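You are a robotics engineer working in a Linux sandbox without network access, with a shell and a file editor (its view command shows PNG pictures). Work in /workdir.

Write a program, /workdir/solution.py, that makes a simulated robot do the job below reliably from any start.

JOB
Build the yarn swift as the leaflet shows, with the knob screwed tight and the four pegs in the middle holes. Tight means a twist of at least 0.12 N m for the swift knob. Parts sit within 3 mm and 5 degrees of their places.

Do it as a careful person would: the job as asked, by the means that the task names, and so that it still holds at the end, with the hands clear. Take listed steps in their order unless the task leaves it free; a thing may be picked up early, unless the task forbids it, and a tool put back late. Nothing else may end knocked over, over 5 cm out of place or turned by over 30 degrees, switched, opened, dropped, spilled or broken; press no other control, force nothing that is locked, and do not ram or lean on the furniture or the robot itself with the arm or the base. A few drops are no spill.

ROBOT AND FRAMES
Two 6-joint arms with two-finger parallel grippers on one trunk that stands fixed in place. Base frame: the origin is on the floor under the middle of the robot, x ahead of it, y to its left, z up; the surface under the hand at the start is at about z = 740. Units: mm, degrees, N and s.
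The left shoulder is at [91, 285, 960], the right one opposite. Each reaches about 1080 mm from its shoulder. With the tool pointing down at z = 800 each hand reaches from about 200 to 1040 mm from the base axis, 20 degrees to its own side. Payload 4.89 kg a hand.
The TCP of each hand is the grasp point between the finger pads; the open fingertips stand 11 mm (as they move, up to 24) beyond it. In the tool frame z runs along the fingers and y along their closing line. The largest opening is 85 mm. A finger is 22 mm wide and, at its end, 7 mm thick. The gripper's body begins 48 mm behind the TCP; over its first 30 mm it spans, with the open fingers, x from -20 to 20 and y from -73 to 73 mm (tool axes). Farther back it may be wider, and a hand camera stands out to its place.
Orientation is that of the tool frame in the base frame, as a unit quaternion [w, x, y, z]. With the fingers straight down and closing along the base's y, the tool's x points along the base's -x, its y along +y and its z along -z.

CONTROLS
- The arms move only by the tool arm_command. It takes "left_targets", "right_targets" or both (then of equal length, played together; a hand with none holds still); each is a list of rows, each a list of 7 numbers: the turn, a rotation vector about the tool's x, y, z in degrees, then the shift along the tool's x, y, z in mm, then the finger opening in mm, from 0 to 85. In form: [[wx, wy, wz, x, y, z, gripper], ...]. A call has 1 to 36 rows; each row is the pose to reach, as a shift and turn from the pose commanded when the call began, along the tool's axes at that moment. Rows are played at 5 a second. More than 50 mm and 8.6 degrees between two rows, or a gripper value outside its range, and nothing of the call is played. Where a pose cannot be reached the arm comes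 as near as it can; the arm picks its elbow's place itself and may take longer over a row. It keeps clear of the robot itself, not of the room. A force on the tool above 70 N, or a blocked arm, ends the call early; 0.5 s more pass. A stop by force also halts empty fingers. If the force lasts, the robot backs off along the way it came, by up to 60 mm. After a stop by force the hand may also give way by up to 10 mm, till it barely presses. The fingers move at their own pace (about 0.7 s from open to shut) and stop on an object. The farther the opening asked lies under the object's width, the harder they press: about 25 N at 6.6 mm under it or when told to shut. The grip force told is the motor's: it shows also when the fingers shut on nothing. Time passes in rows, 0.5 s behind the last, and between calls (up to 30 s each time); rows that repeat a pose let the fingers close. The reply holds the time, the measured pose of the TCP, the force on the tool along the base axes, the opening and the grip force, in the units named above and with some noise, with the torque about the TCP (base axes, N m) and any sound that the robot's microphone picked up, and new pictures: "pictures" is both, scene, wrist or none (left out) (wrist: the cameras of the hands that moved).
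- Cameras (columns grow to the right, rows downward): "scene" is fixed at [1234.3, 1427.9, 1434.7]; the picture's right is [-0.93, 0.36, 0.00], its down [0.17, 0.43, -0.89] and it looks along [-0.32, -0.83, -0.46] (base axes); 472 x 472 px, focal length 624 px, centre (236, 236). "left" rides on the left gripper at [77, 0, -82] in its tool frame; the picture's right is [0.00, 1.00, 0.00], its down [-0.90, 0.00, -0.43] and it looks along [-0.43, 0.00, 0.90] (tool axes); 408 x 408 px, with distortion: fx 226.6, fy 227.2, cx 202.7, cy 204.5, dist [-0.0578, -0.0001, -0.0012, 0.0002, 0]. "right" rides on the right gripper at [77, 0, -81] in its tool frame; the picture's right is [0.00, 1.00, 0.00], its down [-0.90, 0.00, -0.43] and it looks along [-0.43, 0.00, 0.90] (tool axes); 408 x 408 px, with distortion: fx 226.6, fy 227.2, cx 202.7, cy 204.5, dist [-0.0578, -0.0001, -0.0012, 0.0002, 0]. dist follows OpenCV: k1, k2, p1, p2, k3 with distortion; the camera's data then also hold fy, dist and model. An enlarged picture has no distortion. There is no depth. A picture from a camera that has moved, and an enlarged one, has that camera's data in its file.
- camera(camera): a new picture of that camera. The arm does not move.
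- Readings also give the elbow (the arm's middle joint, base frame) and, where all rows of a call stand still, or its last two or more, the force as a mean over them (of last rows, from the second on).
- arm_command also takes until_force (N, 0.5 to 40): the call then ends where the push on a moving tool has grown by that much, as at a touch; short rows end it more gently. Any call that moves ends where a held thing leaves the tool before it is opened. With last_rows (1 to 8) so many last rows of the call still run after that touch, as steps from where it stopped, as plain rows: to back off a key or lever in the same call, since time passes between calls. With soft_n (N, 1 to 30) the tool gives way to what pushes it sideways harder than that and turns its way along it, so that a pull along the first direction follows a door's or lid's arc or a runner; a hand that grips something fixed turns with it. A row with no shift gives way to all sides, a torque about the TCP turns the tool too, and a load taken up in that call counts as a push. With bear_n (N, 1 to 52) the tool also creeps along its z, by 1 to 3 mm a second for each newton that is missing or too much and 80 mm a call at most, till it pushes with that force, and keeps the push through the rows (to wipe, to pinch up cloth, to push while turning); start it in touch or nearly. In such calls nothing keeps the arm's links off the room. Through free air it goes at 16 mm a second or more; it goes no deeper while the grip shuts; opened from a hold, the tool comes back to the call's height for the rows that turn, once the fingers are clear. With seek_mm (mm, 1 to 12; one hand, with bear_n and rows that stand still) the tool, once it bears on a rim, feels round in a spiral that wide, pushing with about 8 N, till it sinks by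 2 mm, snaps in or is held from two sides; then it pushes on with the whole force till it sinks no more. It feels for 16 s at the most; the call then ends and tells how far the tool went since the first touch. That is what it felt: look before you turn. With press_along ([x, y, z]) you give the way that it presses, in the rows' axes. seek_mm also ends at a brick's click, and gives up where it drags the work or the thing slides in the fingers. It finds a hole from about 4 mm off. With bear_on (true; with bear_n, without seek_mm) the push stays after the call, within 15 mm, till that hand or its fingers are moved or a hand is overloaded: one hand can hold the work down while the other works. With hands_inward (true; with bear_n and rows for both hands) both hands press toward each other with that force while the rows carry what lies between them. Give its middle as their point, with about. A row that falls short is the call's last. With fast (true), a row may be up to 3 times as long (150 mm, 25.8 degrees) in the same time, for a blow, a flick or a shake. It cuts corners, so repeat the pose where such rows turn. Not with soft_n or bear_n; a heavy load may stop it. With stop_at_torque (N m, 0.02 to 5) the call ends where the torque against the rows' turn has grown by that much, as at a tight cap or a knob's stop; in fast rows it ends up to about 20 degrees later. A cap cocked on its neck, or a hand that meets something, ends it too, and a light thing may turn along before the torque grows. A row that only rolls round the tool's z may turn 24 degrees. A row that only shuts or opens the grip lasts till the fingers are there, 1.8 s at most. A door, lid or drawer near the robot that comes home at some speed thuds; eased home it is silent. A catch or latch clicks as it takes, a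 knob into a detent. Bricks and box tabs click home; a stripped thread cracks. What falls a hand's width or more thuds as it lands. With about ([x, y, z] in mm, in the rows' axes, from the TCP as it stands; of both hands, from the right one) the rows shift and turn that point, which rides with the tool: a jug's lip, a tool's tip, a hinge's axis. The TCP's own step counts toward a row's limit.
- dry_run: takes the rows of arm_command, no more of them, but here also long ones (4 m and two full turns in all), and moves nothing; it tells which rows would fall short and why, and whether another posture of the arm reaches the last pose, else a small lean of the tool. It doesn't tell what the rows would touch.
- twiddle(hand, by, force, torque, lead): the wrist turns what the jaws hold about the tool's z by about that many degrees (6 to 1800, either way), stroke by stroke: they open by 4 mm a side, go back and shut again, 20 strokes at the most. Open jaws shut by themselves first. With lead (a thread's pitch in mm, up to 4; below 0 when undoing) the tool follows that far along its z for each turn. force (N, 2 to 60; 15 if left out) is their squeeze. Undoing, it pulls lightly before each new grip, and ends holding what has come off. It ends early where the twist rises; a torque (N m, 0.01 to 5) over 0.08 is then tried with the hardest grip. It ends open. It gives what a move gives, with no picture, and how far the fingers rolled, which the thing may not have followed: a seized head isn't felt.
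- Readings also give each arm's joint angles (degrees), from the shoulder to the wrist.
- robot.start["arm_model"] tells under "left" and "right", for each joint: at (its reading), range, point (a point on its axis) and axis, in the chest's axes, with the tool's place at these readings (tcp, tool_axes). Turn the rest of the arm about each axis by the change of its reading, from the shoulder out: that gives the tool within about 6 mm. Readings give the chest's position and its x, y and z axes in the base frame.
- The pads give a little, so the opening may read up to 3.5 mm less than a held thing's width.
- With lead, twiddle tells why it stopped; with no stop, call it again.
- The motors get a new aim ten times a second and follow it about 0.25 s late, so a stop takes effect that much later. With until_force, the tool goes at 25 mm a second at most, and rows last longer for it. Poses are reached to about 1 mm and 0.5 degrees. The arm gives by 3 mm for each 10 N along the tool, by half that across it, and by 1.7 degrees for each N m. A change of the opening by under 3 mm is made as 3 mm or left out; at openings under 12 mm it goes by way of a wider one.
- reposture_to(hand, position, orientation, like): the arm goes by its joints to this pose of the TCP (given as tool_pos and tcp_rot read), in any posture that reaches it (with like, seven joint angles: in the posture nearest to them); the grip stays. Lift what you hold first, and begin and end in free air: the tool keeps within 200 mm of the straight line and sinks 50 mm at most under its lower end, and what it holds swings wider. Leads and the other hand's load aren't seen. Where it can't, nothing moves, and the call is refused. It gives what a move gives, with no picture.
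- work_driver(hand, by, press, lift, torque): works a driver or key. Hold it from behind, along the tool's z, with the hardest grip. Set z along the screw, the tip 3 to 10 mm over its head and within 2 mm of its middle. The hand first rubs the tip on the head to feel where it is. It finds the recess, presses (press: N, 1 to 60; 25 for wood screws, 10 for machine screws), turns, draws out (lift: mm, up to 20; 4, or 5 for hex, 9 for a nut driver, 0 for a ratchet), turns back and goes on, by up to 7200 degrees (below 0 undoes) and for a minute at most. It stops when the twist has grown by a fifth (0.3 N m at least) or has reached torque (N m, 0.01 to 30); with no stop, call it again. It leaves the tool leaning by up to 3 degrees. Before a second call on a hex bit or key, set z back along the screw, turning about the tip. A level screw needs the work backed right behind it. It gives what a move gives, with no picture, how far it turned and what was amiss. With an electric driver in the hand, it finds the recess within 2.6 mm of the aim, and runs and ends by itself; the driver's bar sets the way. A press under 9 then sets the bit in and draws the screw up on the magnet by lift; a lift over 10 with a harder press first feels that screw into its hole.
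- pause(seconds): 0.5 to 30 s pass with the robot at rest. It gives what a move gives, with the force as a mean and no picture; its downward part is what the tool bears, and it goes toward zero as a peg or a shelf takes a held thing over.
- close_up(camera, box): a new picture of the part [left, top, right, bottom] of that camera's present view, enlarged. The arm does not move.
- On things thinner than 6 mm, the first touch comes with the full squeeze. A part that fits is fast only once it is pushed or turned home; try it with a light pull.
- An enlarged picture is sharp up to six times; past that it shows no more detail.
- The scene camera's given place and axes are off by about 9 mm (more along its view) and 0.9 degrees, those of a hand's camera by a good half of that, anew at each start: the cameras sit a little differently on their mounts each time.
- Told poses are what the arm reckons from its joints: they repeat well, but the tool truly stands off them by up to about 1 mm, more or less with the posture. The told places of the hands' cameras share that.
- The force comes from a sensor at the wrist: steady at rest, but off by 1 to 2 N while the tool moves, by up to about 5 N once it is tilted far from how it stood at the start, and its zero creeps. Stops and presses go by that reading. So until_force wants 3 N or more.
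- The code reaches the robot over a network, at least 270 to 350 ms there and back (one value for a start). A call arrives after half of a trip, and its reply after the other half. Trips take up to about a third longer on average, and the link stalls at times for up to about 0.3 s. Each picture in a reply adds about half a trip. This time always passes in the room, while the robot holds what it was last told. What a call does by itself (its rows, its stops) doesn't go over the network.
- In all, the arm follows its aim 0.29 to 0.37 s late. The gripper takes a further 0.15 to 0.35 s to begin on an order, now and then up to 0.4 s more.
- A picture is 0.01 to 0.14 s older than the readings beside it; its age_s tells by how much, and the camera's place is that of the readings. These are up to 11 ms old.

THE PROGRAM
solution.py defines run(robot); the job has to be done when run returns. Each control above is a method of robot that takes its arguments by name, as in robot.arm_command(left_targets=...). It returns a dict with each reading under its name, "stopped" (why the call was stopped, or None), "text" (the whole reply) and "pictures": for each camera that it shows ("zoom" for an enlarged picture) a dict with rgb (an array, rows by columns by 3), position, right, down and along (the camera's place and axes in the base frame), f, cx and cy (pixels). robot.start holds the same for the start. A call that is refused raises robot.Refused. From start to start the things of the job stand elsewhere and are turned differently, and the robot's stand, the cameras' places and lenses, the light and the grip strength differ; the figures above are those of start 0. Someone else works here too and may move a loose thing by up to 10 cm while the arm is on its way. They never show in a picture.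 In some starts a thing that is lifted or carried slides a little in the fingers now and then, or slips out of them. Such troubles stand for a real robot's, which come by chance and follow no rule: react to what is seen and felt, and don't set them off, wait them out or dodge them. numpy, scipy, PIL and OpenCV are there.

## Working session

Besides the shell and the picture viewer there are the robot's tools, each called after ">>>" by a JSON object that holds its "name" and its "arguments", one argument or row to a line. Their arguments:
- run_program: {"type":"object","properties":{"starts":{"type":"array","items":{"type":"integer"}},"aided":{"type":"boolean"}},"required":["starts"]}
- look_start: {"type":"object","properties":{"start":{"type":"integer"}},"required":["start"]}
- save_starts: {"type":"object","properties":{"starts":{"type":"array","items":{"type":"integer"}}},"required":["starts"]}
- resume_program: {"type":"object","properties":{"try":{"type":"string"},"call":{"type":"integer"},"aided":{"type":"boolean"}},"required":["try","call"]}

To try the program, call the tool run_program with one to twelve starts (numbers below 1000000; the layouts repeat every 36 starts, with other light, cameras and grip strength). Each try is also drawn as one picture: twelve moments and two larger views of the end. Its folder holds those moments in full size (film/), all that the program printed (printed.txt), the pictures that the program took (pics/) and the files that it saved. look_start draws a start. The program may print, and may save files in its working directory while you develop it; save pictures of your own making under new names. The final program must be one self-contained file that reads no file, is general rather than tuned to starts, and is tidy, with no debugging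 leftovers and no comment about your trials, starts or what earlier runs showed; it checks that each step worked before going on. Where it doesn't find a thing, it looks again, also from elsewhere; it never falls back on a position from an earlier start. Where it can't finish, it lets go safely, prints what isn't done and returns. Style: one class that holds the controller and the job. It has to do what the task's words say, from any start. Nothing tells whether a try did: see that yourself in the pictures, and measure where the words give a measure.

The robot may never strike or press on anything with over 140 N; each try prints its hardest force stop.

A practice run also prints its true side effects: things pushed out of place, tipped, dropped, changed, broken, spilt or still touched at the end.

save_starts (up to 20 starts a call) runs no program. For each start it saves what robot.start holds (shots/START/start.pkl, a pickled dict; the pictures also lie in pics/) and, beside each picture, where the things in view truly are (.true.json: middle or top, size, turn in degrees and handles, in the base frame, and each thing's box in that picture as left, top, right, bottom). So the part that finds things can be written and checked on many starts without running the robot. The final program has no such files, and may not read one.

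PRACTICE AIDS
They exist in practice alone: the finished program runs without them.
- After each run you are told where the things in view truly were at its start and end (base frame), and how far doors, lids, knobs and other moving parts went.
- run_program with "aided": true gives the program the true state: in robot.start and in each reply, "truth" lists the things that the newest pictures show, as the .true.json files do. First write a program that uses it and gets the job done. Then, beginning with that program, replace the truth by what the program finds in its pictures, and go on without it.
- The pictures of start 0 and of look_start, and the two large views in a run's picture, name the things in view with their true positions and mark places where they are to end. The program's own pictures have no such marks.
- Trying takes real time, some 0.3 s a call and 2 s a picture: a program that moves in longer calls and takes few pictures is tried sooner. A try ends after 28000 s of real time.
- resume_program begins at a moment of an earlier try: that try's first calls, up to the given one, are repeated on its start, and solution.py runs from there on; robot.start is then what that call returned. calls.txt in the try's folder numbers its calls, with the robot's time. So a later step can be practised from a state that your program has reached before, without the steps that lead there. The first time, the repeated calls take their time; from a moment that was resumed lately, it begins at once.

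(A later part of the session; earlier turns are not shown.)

```bash
cd /workdir; ls; wc -l src/*; cat runs/019_start0/dev.txt | cut -c1-220 | head -150
```

```text
__pycache__
eng.py
exp.py
final.py
kin.py
lib0.py
lib1.py
mk.sh
mont.py
pics
runs
shots
solution.py
src
start0
t1.py
t2.py
t3.py
t4.py
t5.py
t6.py
t7.py
t8.py
t9.py
tmp
v.py
vis0.py
   65 src/a_head.py
  405 src/b_sight.py
  213 src/c_move.py
  662 src/d_job.py
    4 src/e_run.py
   39 src/z_dev.py
 1388 total
   0.0 ===== finding the parts
   8.3 cmd travel<look_down<get_bearings [417.1, 313.7, 1032.5] [127.   0.  25.] g 85.2 F [-1.4, 0.6, 0.0]    
  13.2 cmd travel<look_down<get_bearings [657.8, 401.2, 1033.3] [138.  -0.  25.] g 85.2 F [-1.7, 0.0, -0.5]    
  17.9 cmd travel<look_down<get_bearings [849.8, 599.8, 1033.0] [151.   0.  25.] g 85.2 F [-1.3, 0.0, -0.6]    
  23.5 cmd travel<sight_in<get_bearings [821.6, 265.3, 868.1] [149.  -0.  30.] g 85.2 F [-2.6, 0.6, -0.8]    
  28.6 cmd travel<sight_in<get_bearings [794.6, 265.5, 940.1] [78.  0. -0.] g 85.2 F [0.2, -0.8, -0.6]    
  33.2 cmd travel<sight_in<get_bearings [820.1, 265.1, 860.3] [-1. -0.  0.] g 85.2 F [-1.0, 0.3, 0.2]    
  37.5 cmd travel<sight_in<get_bearings [774.7, 265.7, 899.5] [-72.   0.  -0.] g 85.2 F [0.0, -0.1, 0.5]    
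  42.8 cmd travel<sight_in<get_bearings [759.9, 267.1, 930.7] [ 18.  -0. -20.] g 85.2 F [-2.1, -0.5, -0.8]    
  42.8 fit#59 sight_in [(3, 'base'), (5, 'base')] m0.94 n5 [832.4 268.5 740.5] d [12.6  3.6  0.5] [0. 0. 0.]
  42.8 fit#60 sight_in [(3, 'base'), (4, 'spindle')] m0.70 n10 [832.5 268.4 740.2] d [ 0.  -0.  -0.3] [0. 0. 0.]
  54.6 cmd travel<look_down<get_bearings [753.1, 349.5, 1030.7] [131.  -0.  24.] g 85.2 F [-1.8, 0.5, 0.5]    
  56.1 cmd travel<look_down<get_bearings [752.8, 351.8, 1032.9] [134.  -0.  25.] g 85.2 F [-1.4, 1.0, -0.5]    
  56.1 ===== bush on the spindle
  59.6 cmd travel<look_down<overviews [494.0, 263.3, 963.8] [123.   0.  25.] g 85.2 F [-1.0, 0.3, 0.3]    
  59.6 fit#127 find_disc [(15, 'bush')] m0.99 n1 [548.9 175.8 760.7] d [ 0.5 -0.7 -2.7] [0. 0. 0.]
  63.9 cmd set_fingers<fetch_disc<fit_disc [494.1, 263.3, 963.9] [123.   0.  25.] g 56.4 F [-1.3, 0.7, 0.4]    
  66.5 cmd travel<fetch_disc<fit_disc [548.6, 174.7, 829.6] [110.   0.   0.] g 56.4 F [0.1, -0.1, 0.0]    
  66.5 fit#148 fetch_disc [(17, 'bush')] m0.99 n1 [548.8 174.6 759.9] d [-0.2 -1.1 -0.3] [0. 0. 0.]
  66.5 fit#149 fetch_disc [(15, 'bush'), (17, 'bush')] m0.75 n2 [548.8 175.3 759. ] d [-0.   0.7 -0.9] [0. 0. 0.]
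  66.5 fit#150 fetch_disc [(17, 'bush')] m0.99 n1 [548.8 174.4 760.2] d [-0.2 -0.1  0. ] [0. 0. 0.]
  69.1 cmd settle<take<fetch_disc [548.6, 174.7, 829.6] [110.  -0.  -0.] g 56.4 F [-0.1, -0.2, 0.4]    
  72.7 cmd take<fetch_disc<fit_disc [549.5, 174.6, 784.3] [110.  -0.  -0.] g 56.4 F [-0.3, 0.5, 0.1] {'until_force': 5}   
  75.4 cmd set_fingers<take<fetch_disc [549.6, 174.6, 784.4] [110.  -0.  -0.] g 40.0 F [-0.5, 0.5, 0.0]    
  77.1 cmd fetch_disc<fit_disc<st [549.2, 174.4, 819.0] [110.  -0.  -0.] g 40.0 F [-0.4, -0.3, 0.2]   load [549.2 174.5 794.8] 
  80.4 cmd travel<line_up<fit_disc [826.2, 292.7, 872.6] [105.   0.  -0.] g 40.0 F [-0.1, 0.3, -0.2]   load [826.1 292.8 848.4] 
  80.4 fit#151 check_load [(19, 'bush')] m0.78 n1 [825.9 293.3 847.7] d [-0.5 -0.1 -0.8] [0. 0. 0.]
  80.4 fit#152 check_spindle [(18, 'base')] m1.00 n1 [832.3 268.5 740.2] d [-0.1  0.1  0. ] [0. 0. 0.]
  80.4 fit#153 check_spindle [(20, 'spindle')] m1.00 n1 [832.2 268.4 740.2] d [-0.2 -0.1  0. ] [0. 0. 0.]
  83.3 cmd line_up<fit_disc<st [832.0, 267.9, 860.1] [105.  -0.  -0.] g 40.0 F [0.4, -1.2, 0.2]   load [831.7 268.5 835.2] 
  84.9 cmd settle<line_up<fit_disc [832.5, 268.0, 848.5] [105.  -0.  -0.] g 40.0 F [-0.4, -0.4, -0.1]   load [832.2 268.6 823.6] 
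  90.0 cmd slide_on<fit_disc<st [832.8, 267.6, 798.0] [105.  -0.  -0.] g 40.0 F [-0.5, -0.6, 0.5] {'until_force': 4}  load [832.5 268.2 773.1] 
  91.3 cmd slide_on<fit_disc<st [832.9, 267.6, 796.6] [105.  -0.  -0.] g 40.0 F [-0.9, -0.7, 1.5] {'until_force': 4} TOUCH load [832.6 268.2 771.7] 
  93.3 cmd set_fingers<release<slide_on [832.9, 267.6, 796.6] [105.  -0.  -0.] g 54.0 F [-0.5, -0.7, 1.2]    
  95.4 cmd release<slide_on<fit_disc [832.7, 267.6, 841.3] [105.  -0.  -0.] g 54.0 F [0.2, -0.6, 0.5]    
  95.4 fit#154 height_on_spindle [(22, 'bush')] m0.76 n1 [832.9 268.3 771.7] d [ 0.2  0.1 -0.5] [0. 0. 0.]
  95.4 ===== lower arm on the spindle
  99.8 cmd travel<look_down<overviews [954.2, 554.5, 1013.6] [147.   0.  25.] g 54.0 F [-2.0, 0.5, -0.5]    
 101.9 cmd set_fingers<look_down<overviews [954.2, 554.4, 1013.5] [147.   0.  25.] g 84.8 F [-2.1, 0.9, -0.9]    
 106.0 cmd travel<look_down<free_place [846.9, 455.9, 1053.5] [141.   0.  25.] g 84.8 F [-1.3, 0.8, -0.3]    
 109.2 cmd set_fingers<take_arm<shift_arm [847.0, 456.0, 1053.4] [141.   0.  25.] g 46.0 F [-1.1, 1.2, -0.3]    
 112.1 cmd travel<take_arm<shift_arm [1024.5, 531.9, 823.9] [120.  -4.  30.] g 46.0 F [-1.5, 0.4, 0.0]    
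 112.1 fit#157 take_arm [(27, 'upper arm')] m0.88 n6 [1046.5  493.5  748.8] d [ 0.4 -0.9 -0.4] [0.  0.  0.1]
 114.2 cmd settle<take<take_arm [1022.6, 532.5, 824.0] [120.  -4.  30.] g 46.0 F [-1.5, 1.0, -0.4]    
 117.8 cmd take<take_arm<shift_arm [1021.9, 532.5, 777.9] [120.  -4.  30.] g 46.0 F [-1.8, 1.1, 0.0] {'until_force': 5}   
 119.7 cmd set_fingers<take<take_arm [1022.1, 532.5, 778.4] [120.  -4.  30.] g 32.0 F [-1.6, 0.9, 0.8]    
 121.4 cmd shift_arm<fetch_arm<fit_arm [1021.9, 532.4, 807.8] [120.  -4.  30.] g 32.0 F [-1.6, 0.8, -2.0]   load [1046.7  493.6  778.3] 
 123.6 cmd travel<put_down<shift_arm [946.8, 489.1, 795.2] [120.  -0.  30.] g 32.0 F [-1.3, 0.8, -1.2]   load [969.9 449.4 765.5] 
 127.0 cmd put_down<shift_arm<fetch_arm [946.3, 489.1, 768.3] [120.  -0.  30.] g 32.0 F [-1.5, 1.5, 0.4] {'until_force': 4} TOUCH load [969.6 449.4 738.8] 
 129.3 cmd set_fingers<release<put_down [946.3, 489.1, 768.3] [120.  -0.  30.] g 46.4 F [-1.2, 1.5, 0.2]    
 131.4 cmd release<put_down<shift_arm [946.1, 489.1, 813.5] [120.  -0.  30.] g 46.4 F [-2.1, 1.2, -0.1]    
 134.3 cmd travel<look_down<overviews [999.9, 560.3, 1012.8] [163.   0.  25.] g 46.4 F [-1.8, -0.3, -0.3]    
 136.6 cmd set_fingers<look_down<overviews [999.9, 560.3, 1012.9] [163.   0.  25.] g 85.2 F [-1.8, 0.1, -0.2]    
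 140.4 cmd set_fingers<take_arm<shift_arm [999.9, 560.3, 1012.9] [163.   0.  25.] g 46.4 F [-1.6, 0.2, -0.2]    
 143.7 cmd travel<take_arm<shift_arm [1049.7, 604.1, 830.1] [120. -20.  30.] g 46.4 F [-2.6, 0.1, -0.4]    
 143.7 fit#160 take_arm [(31, 'lower arm')] m0.74 n4 [1105.1  527.5  748.9] d [-0.6  0.6 -0.3] [0.  0.  0.1]
 145.8 cmd settle<take<take_arm [1050.7, 601.3, 830.6] [120. -20.  30.] g 46.4 F [-2.8, 0.7, 0.1]    
 147.3 cmd settle<take<take_arm [1051.3, 602.5, 829.4] [120. -20.  30.] g 46.4 F [-2.4, 0.8, -0.3]    
 150.6 cmd take<take_arm<shift_arm [1050.8, 601.7, 785.4] [120. -20.  30.] g 46.4 F [-2.6, 1.3, -0.3] {'until_force': 5}   
 152.8 cmd set_fingers<take<take_arm [1050.7, 602.0, 790.7] [120. -21.  30.] g 0.0 F [-3.3, -0.3, 6.9]    
 155.3 cmd set_fingers<take<take_arm [1050.6, 602.0, 790.5] [120. -21.  30.] g 47.6 F [-1.5, 0.7, -0.6]    
 155.3 !!!!! RuntimeError('the fingers missed the lower arm')
 160.8 cmd draw_back<attempt<attempt [1051.5, 601.5, 864.7] [120. -20.  31.] g 47.6 F [-2.3, 1.0, -0.8] {'until_force': 10}   
 164.2 cmd travel<look_down<overviews [763.1, 341.5, 963.8] [134.  -0.  25.] g 47.6 F [-1.7, -0.3, -1.4]    
 166.3 cmd set_fingers<look_down<overviews [763.2, 341.6, 963.8] [134.  -0.  25.] g 85.2 F [-1.5, -0.2, -1.6]    
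 168.5 cmd travel<look_down<arm_is_on [768.6, 335.7, 922.9] [134.  -0.  25.] g 85.2 F [-1.7, 1.0, -0.4]    
 172.1 cmd travel<look_down<overviews [999.6, 559.4, 1013.4] [163.  -0.  25.] g 85.2 F [-1.9, 0.7, -0.6]    
 172.1 !!!!! RuntimeError('the lower arm cannot be brought into reach')
 177.1 cmd travel<look_down<overviews [762.9, 341.5, 963.4] [134.  -0.  25.] g 85.2 F [-1.5, -0.2, -0.5]    
 179.1 cmd travel<look_down<arm_is_on [768.5, 336.0, 922.7] [134.   0.  25.] g 85.2 F [-0.7, 0.8, -0.4]    
 182.7 cmd travel<look_down<overviews [1007.7, 564.5, 1013.4] [163.   0.  25.] g 85.2 F [-1.8, 1.0, -0.5]    
 186.6 cmd set_fingers<take_arm<shift_arm [1007.7, 564.6, 1013.3] [163.   0.  25.] g 46.4 F [-2.1, 0.8, -0.2]    
 190.1 cmd travel<take_arm<shift_arm [1060.7, 608.5, 831.7] [117. -24.  30.] g 46.4 F [-2.7, 1.0, -0.4]    
 190.1 fit#167 take_arm [(42, 'lower arm')] m0.78 n4 [1113.8  531.2  748.9] d [ 0.6 -0.9 -0.3] [0.  0.  0.1]
 192.2 cmd settle<take<take_arm [1060.7, 608.5, 831.7] [117. -24.  30.] g 46.4 F [-2.7, 1.0, -0.5]    
 195.7 cmd take<take_arm<shift_arm [1060.5, 608.2, 785.4] [117. -24.  30.] g 46.4 F [-2.5, 0.5, -0.6] {'until_force': 5}   
 197.8 cmd set_fingers<take<take_arm [1061.1, 608.7, 790.1] [117. -24.  30.] g 0.0 F [-3.8, 0.0, 5.5]    
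 200.5 cmd set_fingers<take<take_arm [1060.8, 608.7, 789.6] [117. -24.  30.] g 48.0 F [-1.5, 0.9, -0.7]    
 200.5 !!!!! RuntimeError('the fingers missed the lower arm')
 205.6 cmd draw_back<attempt<attempt [1061.5, 608.3, 864.7] [117. -24.  30.] g 48.0 F [-2.7, 0.5, -1.4] {'until_force': 10}   
 207.1 cmd draw_back<attempt<attempt [1061.6, 608.4, 866.9] [117. -24.  30.] g 48.0 F [-2.9, 1.4, -0.8] {'until_force': 10}   
 210.7 cmd travel<look_down<overviews [762.7, 341.4, 963.9] [134.   0.  25.] g 48.0 F [-1.8, 0.9, -0.7]    
 212.8 cmd set_fingers<look_down<overviews [762.8, 341.5, 963.9] [134.   0.  25.] g 84.8 F [-2.2, 0.9, -1.0]    
 214.8 cmd travel<look_down<arm_is_on [768.5, 336.1, 923.2] [134.  -0.  25.] g 84.8 F [-1.3, 0.4, -0.2]    
 218.5 cmd travel<look_down<overviews [1009.0, 563.3, 1012.3] [163.   0.  25.] g 84.8 F [-2.4, 0.2, -0.1]    
 221.9 cmd travel<look_down<overviews [1005.6, 554.3, 1016.9] [143.   0.  25.] g 84.8 F [-1.5, 0.7, 0.1]    ['left hand out of reach, approached as far as the arm can: row 4 (row 4: joint 3 at its end (1 is at the should
 223.1 cmd travel<look_down<overviews [1004.5, 555.0, 1016.2] [142.   0.  25.] g 84.8 F [-1.4, 0.6, 0.9]    ['left hand out of reach, approached as far as the arm can: row 1 (row 1: joint 3 at its end (1 is at the should
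 223.1 !!!!! RuntimeError('the lower arm cannot be brought into reach')
 228.0 cmd travel<look_down<overviews [763.4, 341.1, 962.9] [134.  -0.  25.] g 84.8 F [-1.5, 1.1, -1.1]    
 230.0 cmd travel<look_down<arm_is_on [768.2, 336.1, 923.2] [134.   0.  25.] g 84.8 F [-1.2, 1.2, -0.5]    
 233.8 cmd travel<look_down<overviews [1002.3, 564.4, 1013.0] [163.   0.  25.] g 84.8 F [-1.7, 1.1, 0.3]    
 233.8 !!!!! RuntimeError('the lower arm cannot be brought into reach')
 238.8 cmd travel<look_down<build [754.1, 350.5, 1032.9] [134.  -0.  25.] g 84.8 F [-1.5, 0.6, -0.1]    
```

```bash
cd /workdir; cat src/a_head.py src/b_sight.py
```

```text
"""Builds the yarn swift with the left hand and its camera. Units: mm, degrees, N."""
import itertools
from types import SimpleNamespace as Record

import cv2
import numpy as np
from scipy import ndimage
from scipy.optimize import least_squares
from scipy.spatial.transform import Rotation

UP = np.array([0.0, 0.0, 1.0])


class SwiftBuilder:
    """Sight, motion and the steps of the leaflet.

    A thing is a record of its kind, place p and axes R. Its origin is the middle of its
    underside (of a peg: the middle of the ball). An attitude of the hand is (yaw, roll, lean);
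    with a positive lean the fingers point toward the camera's side.
    """

    ARMS = ('lower arm', 'upper arm')
    HOLES = (-170, -135, -100, 100, 135, 170)
    BALL = [(9.5 * np.cos(a), 9.5 * np.sin(a)) for a in np.linspace(-1.5, 1.5, 17)]
    # Outlines: convex solids as lists of (radius, height), rims as (x, radius, height).
    SOLIDS = {
        'base': [[(74.6, 1.8), (76.15, 20.4), (74.6, 24.7)]],
        'spindle': [[(4, 71.6), (4, 77.4), (2.95, 80)]],
        'peg': [BALL, [(6.25, -7), (7.65, -105.5)], [(4.5, -105.5), (4.5, -119), (3, -121.5)]],
        'seated peg': [BALL, [(6.25, -7), (7.65, -105.5)]],
    }
    RIMS = {
        'bush': [(0, 19.9, 13.8), (0, 4.25, 13.2)],
        'collar': [(0, 12.85, 8.6), (0, 4.25, 8)],
        'knob': [(0, 15, 20.5)],
        'arm': [(x, 4.9, 18) for x in HOLES],
        'lower arm': [(x, 4.9, 18) for x in HOLES] + [(0, 4.3, 9)],
        'upper arm': [(x, 4.9, 18) for x in HOLES] + [(0, 4.3, 18)],
    }
    # Length, width and height of each part, and where its underside belongs over the table.
    SIZE = {'base': (152, 152, 32), 'bush': (40, 40, 14), 'collar': (26, 26, 9),
            'knob': (32, 32, 22), 'lower arm': (380, 32, 18), 'upper arm': (380, 32, 18),
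            'peg': (19, 19, 0)}
    SEAT = {'bush': 32, 'lower arm': 46, 'upper arm': 46, 'collar': 64, 'knob': 73}
    SPINDLE = 80
    SHOULDER, TIP = 105.5, 121.5    # of a peg, under the middle of its ball
    SUPPORTS = (20, 0, 9, 32)       # peg board, table, arm board, base
    PITCH, TIGHT = 1.25, 0.2        # the knob's thread, and the twist to give it
    TRIES = 5

    def __init__(self, robot):
        self.robot = robot
        self.reading = robot.start
        self.shoulder = np.array(robot.start['chest position']) + robot.start['arm_model']['left']['point'][0]
        self.opening = 85.0
        self.mount = np.zeros(6)    # shift and turn of the camera against its told place
        self.table = 740.0
        self.base = None
        self.held = None            # the load, in the tool frame
        self.taken_from = None
        self.loose = {}             # parts that wait, where they were last seen
        self.pegs = []              # pegs that stand in their board
        self.built = {}             # parts on the spindle
        self.seated = {}            # pegs in the arms, by (arm, side)
        self.leaflet = np.zeros((0, 3))

    # ------------------------------------------------------------------ geometry

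    @staticmethod
    def heading(yaw):
        return np.array([np.cos(np.radians(yaw)), np.sin(np.radians(yaw)), 0.0])

    @staticmethod
    def bearing(vector):
        return np.degrees(np.arctan2(vector[1], vector[0]))

    @staticmethod
    def turned(yaw):
        return Rotation.from_euler('z', yaw, degrees=True).as_matrix()

    @staticmethod
    def axes(attitude):
        yaw, roll, lean = attitude
        return Rotation.from_euler('ZXY', [yaw, roll, lean + 180], degrees=True).as_matrix()

    @staticmethod
    def ring(radius, height, x=0.0, count=48):
        a = np.arange(count) * 2 * np.pi / count
        return np.stack([x + radius * np.cos(a), radius * np.sin(a), np.full(count, height)], 1)

    @staticmethod
    def corners(box):
        return np.array(list(itertools.product(*box)), float)

    @staticmethod
    def fingertip(gap):
        """How far the fingertips stand beyond the TCP at this opening."""
        return 57.15 * np.sqrt(1 - (gap / 114.3 - 0.1028) ** 2) - 32.85

    def thing(self, kind, p, R=np.eye(3)):
        return Record(kind=kind, p=np.array(p, float), R=R)

    def box(self, kind):
        length, width, height = self.SIZE[kind]
        heights = (-self.TIP, 9.5) if kind == 'peg' else (0, height)
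        return (-length / 2, length / 2), (-width / 2, width / 2), heights

    def in_hand(self):
        """The held thing in the base frame."""
        p, R = self.pose()
        return self.thing(self.held.kind, p + R @ self.held.p, R @ self.held.R)

    def note_in_hand(self, thing):
        p, R = self.pose()
        self.held = self.thing(thing.kind, R.T @ (thing.p - p), R.T @ thing.R)

    # ------------------------------------------------------------------ pictures

    def look(self):
        return self.prepared(self.robot.camera(camera='left')['pictures']['left'])

    def enlarge(self, pic, point, radius):
        """A close-up of the ball of this radius round a point of the present view."""
        size = len(pic['rgb'])
        half = float(np.clip(radius * self.scale(pic, point), 34, 130))
        u, v = np.clip(self.project(pic, point), half, size - half)
        box = [int(round(edge)) for edge in (u - half, v - half, u + half, v + half)]
        return self.prepared(self.robot.close_up(camera='left', box=box)['pictures']['zoom'])

    def prepared(self, pic):
        """The picture with what belongs to it: camera axes, hand pose, opening and load."""
        u, _, vt = np.linalg.svd(np.array([pic['right'], pic['down'], pic['along']], float))
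        return dict(pic, axes=u @ vt, pose=self.pose(), gap=self.gap(),
                    load=self.in_hand() if self.held else None,
                    smooth=cv2.GaussianBlur(pic['rgb'].astype(np.float32), (0, 0), 0.8))

    def camera(self, pic, mount=None):
        """True place and axes of the camera, given the shift and turn it has on its mount."""
        mount = self.mount if mount is None else mount
        turn = Rotation.from_rotvec(mount[3:], degrees=True).as_matrix()
        return pic['position'] + pic['axes'].T @ mount[:3], turn @ pic['axes']

    def project(self, pic, points, mount=None):
        eye, axes = self.camera(pic, mount)
        v = (points - eye) @ axes.T
        depth = np.maximum(v[..., 2], 1)
        x, y = np.clip(v[..., 0] / depth, -2, 2), np.clip(v[..., 1] / depth, -2, 2)
        if 'dist' in pic:
            k1, k2, p1, p2, k3 = pic['dist']
            r = x * x + y * y
            near = np.minimum(r, 2.5)
            k = 1 + near * (k1 + near * (k2 + near * k3))
            x, y = (x * k + 2 * p1 * x * y + p2 * (r + 2 * x * x),
                    y * k + 2 * p2 * x * y + p1 * (r + 2 * y * y))
        return np.stack([pic['cx'] + pic['f'] * x, pic['cy'] + pic.get('fy', pic['f']) * y], -1) - 0.5

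    def scale(self, pic, point):
        """Pixels to the millimetre at a point."""
        eye, axes = self.camera(pic)
        return pic['f'] / max((point - eye) @ axes[2], 40)

    def at_height(self, pic, point, z):
        """The point at height z that the picture shows in the same place."""
        eye = self.camera(pic)[0]
        return eye + (point - eye) * (z - eye[2]) / (point[2] - eye[2])

    def unhidden(self, pic, with_load=True):
        """Mask of the pixels that neither the hand nor its load covers."""
        p, R = pic['pose']
        half, tip = pic['gap'] / 2, self.fingertip(pic['gap'])
        finger = self.corners([(-11.5, 11.5), (half, half + 14), (tip - 39, tip + 0.5)])
        links = np.vstack([self.corners([(-14, 19), (half + 3, half + 24), (tip - 39, tip - 42)]),
                           self.corners([(-14, 20), (max(half - 20, 6), half + 36), (-52, -60)])])
        palm = self.corners([(-15, 15), (0, 45), (-52, -60)])
        clouds = [p + (c * [1, side, 1]) @ R.T for c in (finger, links, palm) for side in (1, -1)]
        if with_load and pic['load']:
            load = pic['load']
            cloud = self.corners(self.box(load.kind))
            clouds.append(load.p + np.vstack([cloud * [k, 1, 1] for k in (1, 0.6, 0.3)]) @ load.R.T)
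        mask = np.ones(pic['rgb'].shape[:2], np.uint8)
        for cloud in clouds:
            cv2.fillConvexPoly(mask, cv2.convexHull(self.project(pic, cloud).round().astype(np.int32)), 0)
        return cv2.erode(mask, np.ones((5, 5), np.uint8), borderValue=0)

    @staticmethod
    def sample(image, uv):
        uv = uv.astype(np.float32)
        return cv2.remap(image, uv[..., 0], uv[..., 1], cv2.INTER_LINEAR)

    def plan_view(self, pic, z, pitch):
        """The picture laid on a level plane: grid points, their colours, and which are seen."""
        eye, axes = self.camera(pic)
        middle = eye + axes[2] * (z - eye[2]) / axes[2][2]
        steps = np.arange(-1.1 * (eye[2] - z), 1.1 * (eye[2] - z), pitch)
        grid = middle + np.stack(np.meshgrid(steps, steps, [0.0]), -1)[:, :, 0]
        uv = self.project(pic, grid)
        return grid, self.sample(pic['smooth'], uv), self.sample(self.unhidden(pic), uv) > 0

    # ------------------------------------------------------------------ fitting outlines

    def outline(self, pic, kind, p, R, mount=None, held=False):
        """The visible outline, piece by piece, as (points in the thing's frame, pixels, normals)."""
        loops, hulls = [], []
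        for solid in self.SOLIDS.get(kind, ()):
            cloud = np.vstack([self.ring(r, z, count=120 if r > 30 else 40) for r, z in solid])
            uv = self.project(pic, p + cloud @ R.T, mount).astype(np.float32)
            order = cv2.convexHull(uv, returnPoints=False)[:, 0]
            hulls.append(uv[order])
            order = np.r_[order, order[0]]
            way = np.r_[0, np.cumsum(np.linalg.norm(np.diff(uv[order], axis=0), axis=1))]
            at = np.linspace(0, way[-1], int(np.clip(way[-1] / 2, 24, 110)), endpoint=False)
            loops.append(np.stack([np.interp(at, way, column) for column in cloud[order].T], 1))
        loops += [self.ring(r, z, x, 72 if r > 10 else 24) for x, r, z in self.RIMS.get(kind, ())]
        mask, pieces = self.unhidden(pic, not held), []
        for index, points in enumerate(loops):
            uv = self.project(pic, p + points @ R.T, mount)
            along = np.roll(uv, -1, 0) - np.roll(uv, 1, 0)
            normal = along[:, ::-1] * [1, -1] / (np.linalg.norm(along, axis=1)[:, None] + 1e-9)
            keep = self.sample(mask, uv[None])[0] > 0
            for other, hull in enumerate(hulls):
                if other != index:
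                    keep &= [cv2.pointPolygonTest(hull, tuple(map(float, q)), True) < -1 for q in uv]
            if keep.sum() >= 8:
                pieces.append((points[keep], uv[keep], normal[keep]))
        if pieces and 'arm' not in kind:
            pieces = [tuple(np.vstack(part) for part in zip(*pieces))]
        return pieces

    @staticmethod
    def edge_image(pic, kind):
        """Bare steel mirrors its surroundings, so it is told by hue more than by brightness."""
        image = pic['smooth']
        return image - 0.7 * image.mean(2, keepdims=True) if kind == 'spindle' else image

    @staticmethod
    def best_shift(image, uv, normal, reach):
        """The whole-pixel shift that lays an outline best on the picture's edges."""
        pad = ((reach + 1, reach + 1), (reach + 1, reach + 1), (0, 0))
        gy, gx = (np.pad(g, pad) for g in np.gradient(cv2.GaussianBlur(image, (0, 0), 1), axis=(0, 1)))
        score = 0
        for (u, v), (nu, nv) in zip(uv.round().astype(int) + 1, normal):
            window = np.s_[v:v + 2 * reach + 1, u:u + 2 * reach + 1]
            across = np.linalg.norm(gx[window] * nu + gy[window] * nv, axis=2)
            along = np.linalg.norm(gy[window] * nu - gx[window] * nv, axis=2)
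            edge = np.maximum(across - along, 0)
            score = score + edge / (edge + 8)
        row, column = np.unravel_index(np.argmax(score), score.shape)
        return np.array([column, row]) - reach

    def edges(self, image, uv, normal, reach):
        """For each outline point: how far along its normal the edge lies, and whether there is one."""
        steps = np.arange(-reach - 1, reach + 1.01, 0.5)
        line = uv[:, None] + steps[None, :, None] * normal[:, None]
        aside = (normal[:, ::-1] * [1, -1])[:, None]
        left, middle, right = (self.sample(image, line + k * aside) for k in (-1, 0, 1))
        profile = (left + middle + right) / 3
        slope = np.linalg.norm(profile[:, 2:] - profile[:, :-2], axis=2)
        peak = np.zeros(slope.shape, bool)
        peak[:, 1:-1] = (slope[:, 1:-1] >= slope[:, :-2]) & (slope[:, 1:-1] >= slope[:, 2:])
        steps, rows = steps[1:-1], np.arange(len(uv))
        best = np.argmax(slope * peak * np.exp(-0.5 * (steps / reach) ** 2), 1).clip(1, len(steps) - 2)
        a, b, c = (slope[rows, best + k] for k in (-1, 0, 1))
        slant = np.linalg.norm(left - right, axis=2)[rows, best + 1] / 2
        found = peak[rows, best] & (b > 4) & (slant < 0.7 * b)
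        return steps[best] + (0.25 * (a - c) / np.minimum(a - 2 * b + c, -1e-6)).clip(-0.5, 0.5), found

    def fit(self, views, thing, spread, slack, held=False, calibrate=False):
        """Lays a thing's outline on one or more views, each a (picture, kind of outline).

        spread tells how far it may lie off (x, y, z and the turns about them, in its own frame),
        slack how far the first, coarse search goes. The answer also holds the share of the outline
        that lies on edges (match, of the worst view) and how many pieces of it do (pieces).
        """
        spread = np.r_[spread, np.array([6, 6, 6, 0.7, 0.7, 0.7]) * calibrate]
        free = np.flatnonzero(spread)

        def state(x):
            change = np.zeros(12)
            change[free] = x * spread[free]
            turn = Rotation.from_rotvec(change[3:6], degrees=True).as_matrix()
            return thing.p + thing.R @ change[:3], thing.R @ turn, self.mount + change[6:]

        def misfit(x, targets):
            p, R, mount = state(x)
            gaps = [((self.project(pic, p + points @ R.T, mount) - goal) * normal).sum(1)
                    for pic, points, goal, normal in targets]
            return np.concatenate([g / np.sqrt(1 + abs(g) / 0.6) for g in gaps] + [x])

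        def pieces(x):
            for view, (pic, kind) in enumerate(views):
                for piece in self.outline(pic, kind, *state(x), held):
                    yield (view, pic, self.edge_image(pic, kind), self.scale(pic, thing.p), *piece)

        x = np.zeros(len(free))
        for stage in range(0 if slack else 1, 5):
            targets = []
            for _, pic, image, scale, points, uv, normal in pieces(x):
                if stage == 0:
                    shift = self.best_shift(image, uv, normal, int(min(slack * scale, 110)) + 1)
                    targets.append((pic, points, uv + shift, normal))
                    continue
                reach = max(2.0, min(scale * (1.6, 1.0, 0.7, 0.5)[stage - 1], 10))
                offset, found = self.edges(image, uv, normal, reach)
                targets.append((pic, points[found], (uv + offset[:, None] * normal)[found], normal[found]))
            if len(free):
                x = least_squares(misfit, x, args=(targets,), max_nfev=15).x
        hits, good = [[] for _ in views], 0
        for view, _, image, scale, _, uv, normal in pieces(x):
            near = max(0.8, scale * (0.8 if thing.kind == 'knob' else 0.35))
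            offset, found = self.edges(image, uv, normal, 2 * near)
            hit = found & (abs(offset) < near)
            hits[view] += list(hit)
            good += hit.mean() > 0.55
        p, R, mount = state(x)
        match = min(np.mean(hit) if len(hit) >= 16 else 0 for hit in hits)
        return Record(kind=thing.kind, p=p, R=R, mount=mount, match=match, pieces=good)

    # ------------------------------------------------------------------ finding things

    @staticmethod
    def disc_means(image, pitch, inner, outer, sectors=1):
        """Means of the image over the sectors of a ring round each pixel."""
        steps = np.arange(-int(outer / pitch) - 1, int(outer / pitch) + 2) * pitch
        x, y = np.meshgrid(steps, steps)
        inside = (np.hypot(x, y) >= inner) & (np.hypot(x, y) <= outer)
        sector = (np.arctan2(y, x) / (2 * np.pi) * sectors + 0.5) % sectors // 1
        kernels = [(inside & (sector == k)).astype(np.float32) for k in range(sectors)]
        return np.array([cv2.filter2D(image, -1, kernel / kernel.sum()) for kernel in kernels])

    @staticmethod
    def peaks(score, grid, apart, floor, count):
        rows, columns = np.nonzero((score == ndimage.maximum_filter(score, apart)) & (score > floor))
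        order = np.argsort(-score[rows, columns])[:count]
        return grid[rows[order], columns[order]]

    def round_spots(self, pic, kind, z, count):
        """Middles of the likeliest round patches of this part's size and colour at height z."""
        radius = self.SIZE[kind][0] / 2
        pitch = radius / 7
        grid, colour, seen = self.plan_view(pic, z, pitch)
        colour = np.sqrt(colour + 10)
        inside = self.disc_means(colour, pitch, 0.55 * radius, 0.9 * radius, 8)
        around = self.disc_means(colour, pitch, 1.12 * radius, 1.45 * radius, 8)
        r, g, b = np.moveaxis(inside ** 2, 3, 0)
        if kind == 'knob':
            likely = (g > 1.2 * r) & (b > 1.2 * r) & (b > 80)
        else:
            likely = (r > 0.88 * g) & (r > 100)
        score = np.sort(np.linalg.norm(around - inside, axis=3) * likely, 0)[2:5].mean(0)
        score -= 0.7 * np.linalg.norm(inside.std(0), axis=2) + (likely.sum(0) < 7) * 9
        if kind in ('bush', 'collar'):
            bore = inside.mean(0) - self.disc_means(colour, pitch, 0, 3.5)[0]
            score += np.minimum(bore.mean(2), 3) * (score > 0)
        score *= self.disc_means(seen.astype(np.float32), pitch, 0, 1.3 * radius)[0] > 0.85
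        return self.peaks(score, grid, 9, 0.5, count)

    def spot_base(self, pic):
        for spot in self.round_spots(pic, 'base', self.table + 28, 3):
            base = self.fit([(pic, 'base')], self.thing('base', spot - 28 * UP), (20, 20, 8, 0, 0, 0), 15)
            if base.match > 0.55 and abs(base.p[2] - self.table) < 22:
                return self.thing('base', self.at_height(pic, base.p + 25 * UP, self.table + 25) - 25 * UP)
        return None

    def spot_discs(self, pic, kind):
        """Bushes, collars or knobs that the picture seems to show, the likeliest first."""
        height, found = self.SIZE[kind][2], []
        for spot in self.round_spots(pic, kind, self.table + 12 + height, 4):
            disc = self.fit([(pic, kind)], self.thing(kind, spot - height * UP), (8, 8, 10, 0, 0, 0), 6)
            if disc.match > 0.6 and -20 < disc.p[2] - self.table < 85:
                found.append(disc)
        return found

    def peg_spots(self, pic, z, downs):
        """Likely pegs with their balls at height z, as (ball, way from the ball to the tip)."""
        grid, _, seen = self.plan_view(pic, z, 2.5)
        r, g, b = np.moveaxis(pic['smooth'], 2, 0)
        brown = (((r > 1.06 * g) & (r > 1.2 * b)) * self.unhidden(pic)).astype(np.float32)
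        colour = np.sqrt(pic['smooth'] + 10)
        stations = [(depth, 6.1 + depth / 68, a) for depth in (22, 38, 54, 70, 86, 100) for a in (90, 270)]
        stations += [(0, 9.5, a) for a in range(60, 301, 40)] + [(self.SHOULDER, 6, a) for a in (-30, 30)]
        depth, radius, angle = np.array(stations).T
        score, way = np.zeros(seen.shape), np.zeros(seen.shape, int)
        maybe = seen & (self.sample(cv2.blur(brown, (5, 5)), self.project(pic, grid)) > 0.4)
        for index, down in enumerate(downs):
            where = maybe.copy()
            for along in (30, 60, 90):
                where &= self.sample(brown, self.project(pic, grid + along * down)) > 0.3
            balls = grid[where][:30000, None]
            if not len(balls):
                continue
            ray = balls - self.camera(pic)[0]
            side = np.cross(down, ray) + 1e-9
            onward = np.cross(ray, side)
            side, onward = (v / np.linalg.norm(v, axis=2, keepdims=True) for v in (side, onward))
            out = np.cos(np.radians(angle))[:, None] * onward + np.sin(np.radians(angle))[:, None] * side
            inner, outer = (self.project(pic, balls + depth[:, None] * down + (radius + k)[:, None] * out)
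                            for k in (-2.5, 3))
            step = np.linalg.norm(self.sample(colour, inner) - self.sample(colour, outer), axis=2)
            value = np.zeros(seen.shape)
            value.flat[np.flatnonzero(where)[:30000]] = (self.sample(brown, inner) * step / (step + 2)).mean(1)
            way[value > score] = index
            score = np.maximum(score, value)
        spots = self.peaks(score, np.dstack([grid, way]), 11, 0.3, 8)
        return [(spot[:3], downs[int(spot[3])]) for spot in spots]

    def spot_pegs(self, pic):
        """The pegs that stand in their board."""
        found = []
        for ball, _ in self.peg_spots(pic, self.table + 20 + self.SHOULDER, [-UP]):
            peg = self.fit([(pic, 'seated peg')], self.thing('peg', ball), (6, 6, 1, 0.5, 0.5, 0), 4)
            if peg.match > 0.72 and all(np.linalg.norm(peg.p - other.p) > 25 for other in found):
                found.append(peg)
        return found

    def spot_arms(self, pic, z):
        """The arms whose undersides are near height z, found by their rows of three holes."""
        grid, colour, seen = self.plan_view(pic, z + 18, 1.5)
        red = np.sqrt(colour[..., 0] + 10)
        depth = np.sort(self.disc_means(red, 1.5, 7.5, 12, 8), 0)[1] - self.disc_means(red, 1.5, 0, 3.5)[0]
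        holes = self.peaks(depth * seen, grid, 9, 1.0, 60)
        found = []
        for first, last in itertools.combinations(holes, 2):
            middle, span = (first + last) / 2, np.linalg.norm(last - first)
            if abs(span - 70) > 8 or np.linalg.norm(holes - middle, axis=1).min() > 2.5:
                continue
            for inward in (last - first, first - last):
                if any(abs(arm.R.T @ (middle - arm.p))[1] < 12 for arm in found):
                    break
                others = middle + np.outer([235, 270, 305], inward / 70)
                apart = np.linalg.norm(others[:, None] - holes, axis=2)
                if apart.min() > 13:
                    continue
                index, hole = np.unravel_index(apart.argmin(), apart.shape)
                inward = (holes[hole] - middle) / (235 + 35 * index)
                top = middle + 135 * inward
                eye = self.camera(pic)[0]
                top = eye + (top - eye) / np.linalg.norm(inward)
                arm = self.thing('arm', top - 18 * UP, self.turned(self.bearing(inward)))
                arm = self.fit([(pic, 'arm')], arm, (5, 5, 8, 0, 0, 3), 3)
                if arm.pieces >= 4:
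                    found.append(arm)
        return found

    def notch_side(self, pic, arm):
        """Which arm it is: the one with its notch up shows two steps across its top."""
        close = self.enlarge(pic, arm.p + 18 * UP, 45)
        across = np.linspace(-11, 11, 12)
        along = np.arange(-26, 26.1, 0.5)
        top = np.stack(np.meshgrid(along, across, [18.0]), -1)[:, :, 0]
        profile = self.sample(close['smooth'], self.project(close, arm.p + top @ arm.R.T))
        step = np.linalg.norm(np.median(profile[:, 3:] - profile[:, :-3], 0), axis=1)
        at = (along[3:] + along[:-3]) / 2
        steps = [step[abs(at - side * 16.25) < 2].max() for side in (1, -1)]
        return 'lower arm' if min(steps) > 6 and max(steps) > 20 else 'upper arm'

    def ground(self, pic):
        """Grid points on the table's plane, with masks: bare mat, and covered by something."""
        grid, colour, seen = self.plan_view(pic, self.table, 3)
        green = (colour[..., 1] > 1.07 * colour[..., 0] + 3) & seen
        green = ndimage.binary_opening(green, iterations=2)
        green = ndimage.binary_closing(green, iterations=3) & seen
        labels, count = ndimage.label(green)
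        sizes = ndimage.sum(green, labels, range(count + 1))
        green &= sizes[labels] > 500
        table = np.zeros(green.shape, np.uint8)
        if green.any():
            cv2.fillConvexPoly(table, cv2.convexHull(cv2.findNonZero(green.astype(np.uint8))), 1)
        inner = ndimage.binary_erosion(table, iterations=3)
        pale = (colour.min(2) > 0.82 * colour.max(2)) & (colour.min(2) > 130) & seen & ~green
        return Record(grid=grid, bare=green, covered=inner & seen & ~green, pale=pale)
```

```bash
cd /workdir; cat src/c_move.py
```

```text
    # ------------------------------------------------------------------ moving

    def pose(self):
        w, x, y, z = self.reading['left_tcp_rot']
        return np.array(self.reading['left_tool_pos'], float), Rotation.from_quat([x, y, z, w]).as_matrix()

    def gap(self):
        return self.reading['left_finger_gap']

    def attitude(self):
        yaw, roll, lean = Rotation.from_matrix(self.pose()[1] * [-1, 1, -1]).as_euler('ZXY', degrees=True)
        joints = self.reading['left_joint angles']
        wound = joints[6] - joints[0]
        return np.array([wound + (yaw - wound + 180) % 360 - 180, roll, lean])

    def pan(self, point):
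        """The way the arm points when its wrist is over this point."""
        way = (point - self.shoulder)[:2]
        return self.bearing(way) + np.degrees(np.arcsin(134 / max(np.linalg.norm(way), 140)))

    def posture(self, p, attitude, spare=0):
        """The attitude with its yaw wound into the wrist's range; None if the pose is out of reach."""
        along = self.axes(attitude)[:, 2]
        wrist = p - 242 * along
        pan = self.pan(wrist)
        outward = self.heading(pan)
        link = np.cross(along, self.heading(pan + 90))
        wrist = wrist - 100 * link / np.linalg.norm(link) - self.shoulder
        twist = (attitude[0] - pan + 180) % 360 - 180
        if np.hypot(wrist @ outward, wrist[2]) > 811 - spare or abs(twist) > 163:
            return None
        return np.array([pan + twist, attitude[1], attitude[2]])

    def command(self, rows, **options):
        """Plays rows of (turn, shift). True if the touch asked for ended them."""
        targets = [[*map(float, row), self.opening] for row in rows]
        self.reading = self.robot.arm_command(left_targets=targets, **options)
        stopped = self.reading['stopped']
        touched = bool(stopped) and 'as was asked' in stopped
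        if self.held and stopped and not touched:
            self.reading = self.robot.pause(seconds=1.5)
        if self.held and not self.grips(self.held.kind):
            kind = self.held.kind
            self.loose[kind], self.held = self.in_hand(), None
            raise RuntimeError(f'the {kind} has left the fingers')
        if stopped and not touched and 'seek_mm' not in options:
            raise RuntimeError(f'the arm was stopped: {stopped}')
        return touched

    def grips(self, kind):
        width = self.SIZE[kind][1]
        return self.reading['left_grasp_force'] > 5 and (0.55 if kind == 'peg' else 0.8) * width < self.gap() < width + 4

    def move(self, p=None, attitude=None, pace=40, rest=2, **options):
        """A straight move; pace is the longest row. True if the touch asked for ended it."""
        (p0, R0), a0 = self.pose(), self.attitude()
        shift = np.zeros(3) if p is None else p - p0
        turn = np.zeros(3) if attitude is None else attitude - a0
        count = int(max(np.linalg.norm(shift) / pace, abs(turn).sum() / 8)) + 1
        parts = (np.arange(count) + 0.5) / count if count > 2 else np.arange(1, count) / count
        way = [(p0 + k * shift, self.axes(a0 + k * turn)) for k in [*parts, 1]]
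        while way:
            piece, way = way[:21], way[21:]
            rows = [[*Rotation.from_matrix(R0.T @ R).as_rotvec(degrees=True), *R0.T @ (q - p0)] for q, R in piece]
            if self.command(rows + rows[-1:] * (0 if way else rest), **options):
                return True
            p0, R0 = piece[-1]
        return False

    def lift(self, height, **options):
        return self.move(self.pose()[0] + height * UP, **options)

    def settle(self, p, attitude):
        """Goes to a pose in free air and takes out what the arm misses it by."""
        self.move(p, attitude, pace=25)
        if np.linalg.norm(self.pose()[0] - p) > 0.4:
            self.move(p, attitude)
        if np.linalg.norm(self.pose()[0] - p) > 3:
            raise RuntimeError('the hand does not get where it should')

    def set_fingers(self, opening):
        if opening == 0 or abs(opening - self.gap()) > 2:
            self.opening = float(opening)
            self.command(np.zeros((3, 6)))

    def obstacles(self, besides=None):
        """Points on all that is known to stand about."""
        points = [self.leaflet]
        for thing in (self.base, *self.built.values(), *self.loose.values(), *self.pegs, *self.seated.values()):
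            if thing is None or thing is besides:
                continue
            length, _, height = self.SIZE[thing.kind]
            if thing.kind == 'peg':
                cloud = np.vstack([self.ring(9, z, count=6) for z in np.arange(8, -self.SHOULDER, -10)])
            elif thing.kind in self.ARMS:
                cloud = self.corners([np.linspace(-190, 190, 48), (-16, 16), (0, 18)])
            else:
                cloud = np.vstack([self.ring(k * length / 2, height, count=length // 3) for k in (0.5, 1)])
            if thing.kind == 'base':
                cloud = np.vstack([cloud, np.outer(np.arange(40, self.SPINDLE + 1, 8), UP)])
            points.append(thing.p + cloud @ thing.R.T)
        return np.vstack(points)

    @staticmethod
    def box_distance(points, box):
        low, high = np.array(box, float).T
        return np.linalg.norm(np.maximum(np.maximum(low - points, points - high), 0), axis=1).min(initial=1e3)

    def clearance(self, p, attitude, gap, points, load=None):
        """How near the hand, and the load if one is given, comes to the points and the table."""
        R = self.axes(attitude)
        half, tip = gap / 2, self.fingertip(gap)
        knuckles = min(half + 53, 73)
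        body = [((-20, 20), (-knuckles, knuckles), (-105, -45)), ((-39, 39), (0, 39), (-300, -90)),
                ((-54, 0), (0, 17), (-120, -84)), ((0, 98), (0, 16), (-125, -79))]
        fingers = [((-11, 11), (half, half + 8), (tip - 39, tip)), ((-11, 11), (half, half + 14), (tip - 39, tip - 6)),
                   ((-16, 16), (half, half + 26), (tip - 55, tip - 33))]
        local = (points[np.linalg.norm(points - p, axis=1) < 330] - p) @ R
        folded = np.column_stack([local[:, 0], abs(local[:, 1]), local[:, 2]])
        room = min(self.box_distance(folded, box) for box in body + fingers)
        room = min(room, p[2] - self.table - 5 + min((self.corners(box) @ R[2]).min() for box in body))
        if load:
            room = min(room, self.box_distance((local - load.p) @ load.R, self.box(load.kind)))
        return room

    def travel(self, p, attitude):
        """Up, across and down to a pose, on the lowest way that keeps clear of everything."""
        p0, a0, points = self.pose()[0], self.attitude(), self.obstacles()
        count = int(max(np.linalg.norm(p - p0) / 15, abs(attitude - a0).sum() / 5)) + 2
        best = None
        for rise, fall in sorted(itertools.product(range(0, 241, 30), repeat=2), key=sum):
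            start, end, room = p0 + rise * UP, p + fall * UP, 15
            if (rise and self.posture(start, a0 * [0, 1, 1] + [np.clip(a0[0] - self.pan(p0), -150, 150) + self.pan(p0), 0, 0]) is None
                    or fall and self.posture(end, attitude) is None):
                continue
            for k in np.linspace(0, 1, count):
                room = min(room, self.clearance(start + k * (end - start), a0 + k * (attitude - a0),
                                                self.gap(), points, self.held))
                if best and room <= best[0]:
                    break
            if best is None or room > best[0]:
                best = room, start, end
            if room >= 15:
                break
        _, start, end = best
        if start[2] > p0[2]:
            self.move(start, pace=30, rest=0)
        self.move(end, attitude, pace=35 if self.held else 45, rest=0 if end[2] > p[2] else 2)
        if end[2] > p[2]:
            self.move(p, attitude, pace=30)

    def best_pose(self, offers, gap, points, headroom):
        """Of offers (cost, place, attitude, ...) the cheapest that is in reach and has room."""
        best, yaw = None, self.attitude()[0]
        for cost, p, attitude, *rest in offers:
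            attitude = self.posture(p, attitude)
            if attitude is None or self.posture(p + headroom * UP, attitude) is None:
                continue
            cost += abs(attitude[0] - yaw) / 90
            if best and cost > best[0]:
                continue
            room = self.clearance(p, attitude, gap, points)
            cost += 1.5 * max(14 - room, 0) + 50 * (room < 3)
            if room > 0 and (best is None or cost < best[0]):
                best = cost, p, attitude, *rest
        return best and best[1:]

    def carrying(self, p, yaw):
        """The pose of the hand, turned to yaw, in which the load stands upright at p."""
        up = self.held.R[:, 2]
        attitude = np.array([yaw, np.degrees(np.arcsin(up[1])), np.degrees(np.arctan2(up[0], -up[2]))])
        return p - self.axes(attitude) @ self.held.p, attitude

    def take(self, thing, p, attitude):
        """From just over a thing: goes down round it, shuts, and notes how it lies in the hand."""
        self.settle(np.r_[p[:2], self.pose()[0][2]], attitude)
        if self.move(p, attitude, pace=5, until_force=5):
            if self.pose()[0][2] > p[2] + 4:
                raise RuntimeError(f'the fingers met something beside the {thing.kind}')
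            self.lift(1)
        self.set_fingers(0)
        if not self.grips(thing.kind):
            self.set_fingers(self.SIZE[thing.kind][1] + 16)
            raise RuntimeError(f'the fingers missed the {thing.kind}')
        self.note_in_hand(thing)
        # The pads centre the thing and square it to themselves.
        middle = self.held.p + self.held.R[:, 2] * self.SIZE[thing.kind][2] / 2
        up = self.held.R[:, 2] * [1, 0, 1]
        up /= np.linalg.norm(up)
        self.held.R = np.column_stack([np.cross([0, -1, 0], up), [0, -1, 0], up])
        self.held.p = middle * [1, 0, 1] - up * self.SIZE[thing.kind][2] / 2
        self.taken_from = thing
        self.loose.pop(thing.kind, None)

    def release(self, back=45):
        """Opens a little and draws the fingers off the thing, which is returned as it was left."""
        thing, self.held = self.in_hand(), None
        self.set_fingers(self.SIZE[thing.kind][1] + 14)
        self.lift(back, pace=20)
        return thing

    def put_down(self, place, yaws):
        """Sets the load down at a place."""
        choice = self.best_pose([(0, *self.carrying(place, yaw)) for yaw in yaws], self.gap(), self.obstacles(), 30)
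        if not choice:
            raise RuntimeError(f'there is no room to put the {self.held.kind} down')
        p, attitude = choice
        self.travel(p + 25 * UP, attitude)
        if not self.move(p - 12 * UP, attitude, pace=3, until_force=4):
            self.lift(-30, pace=3, until_force=4)
        thing = self.release()
        self.loose[thing.kind] = thing
```

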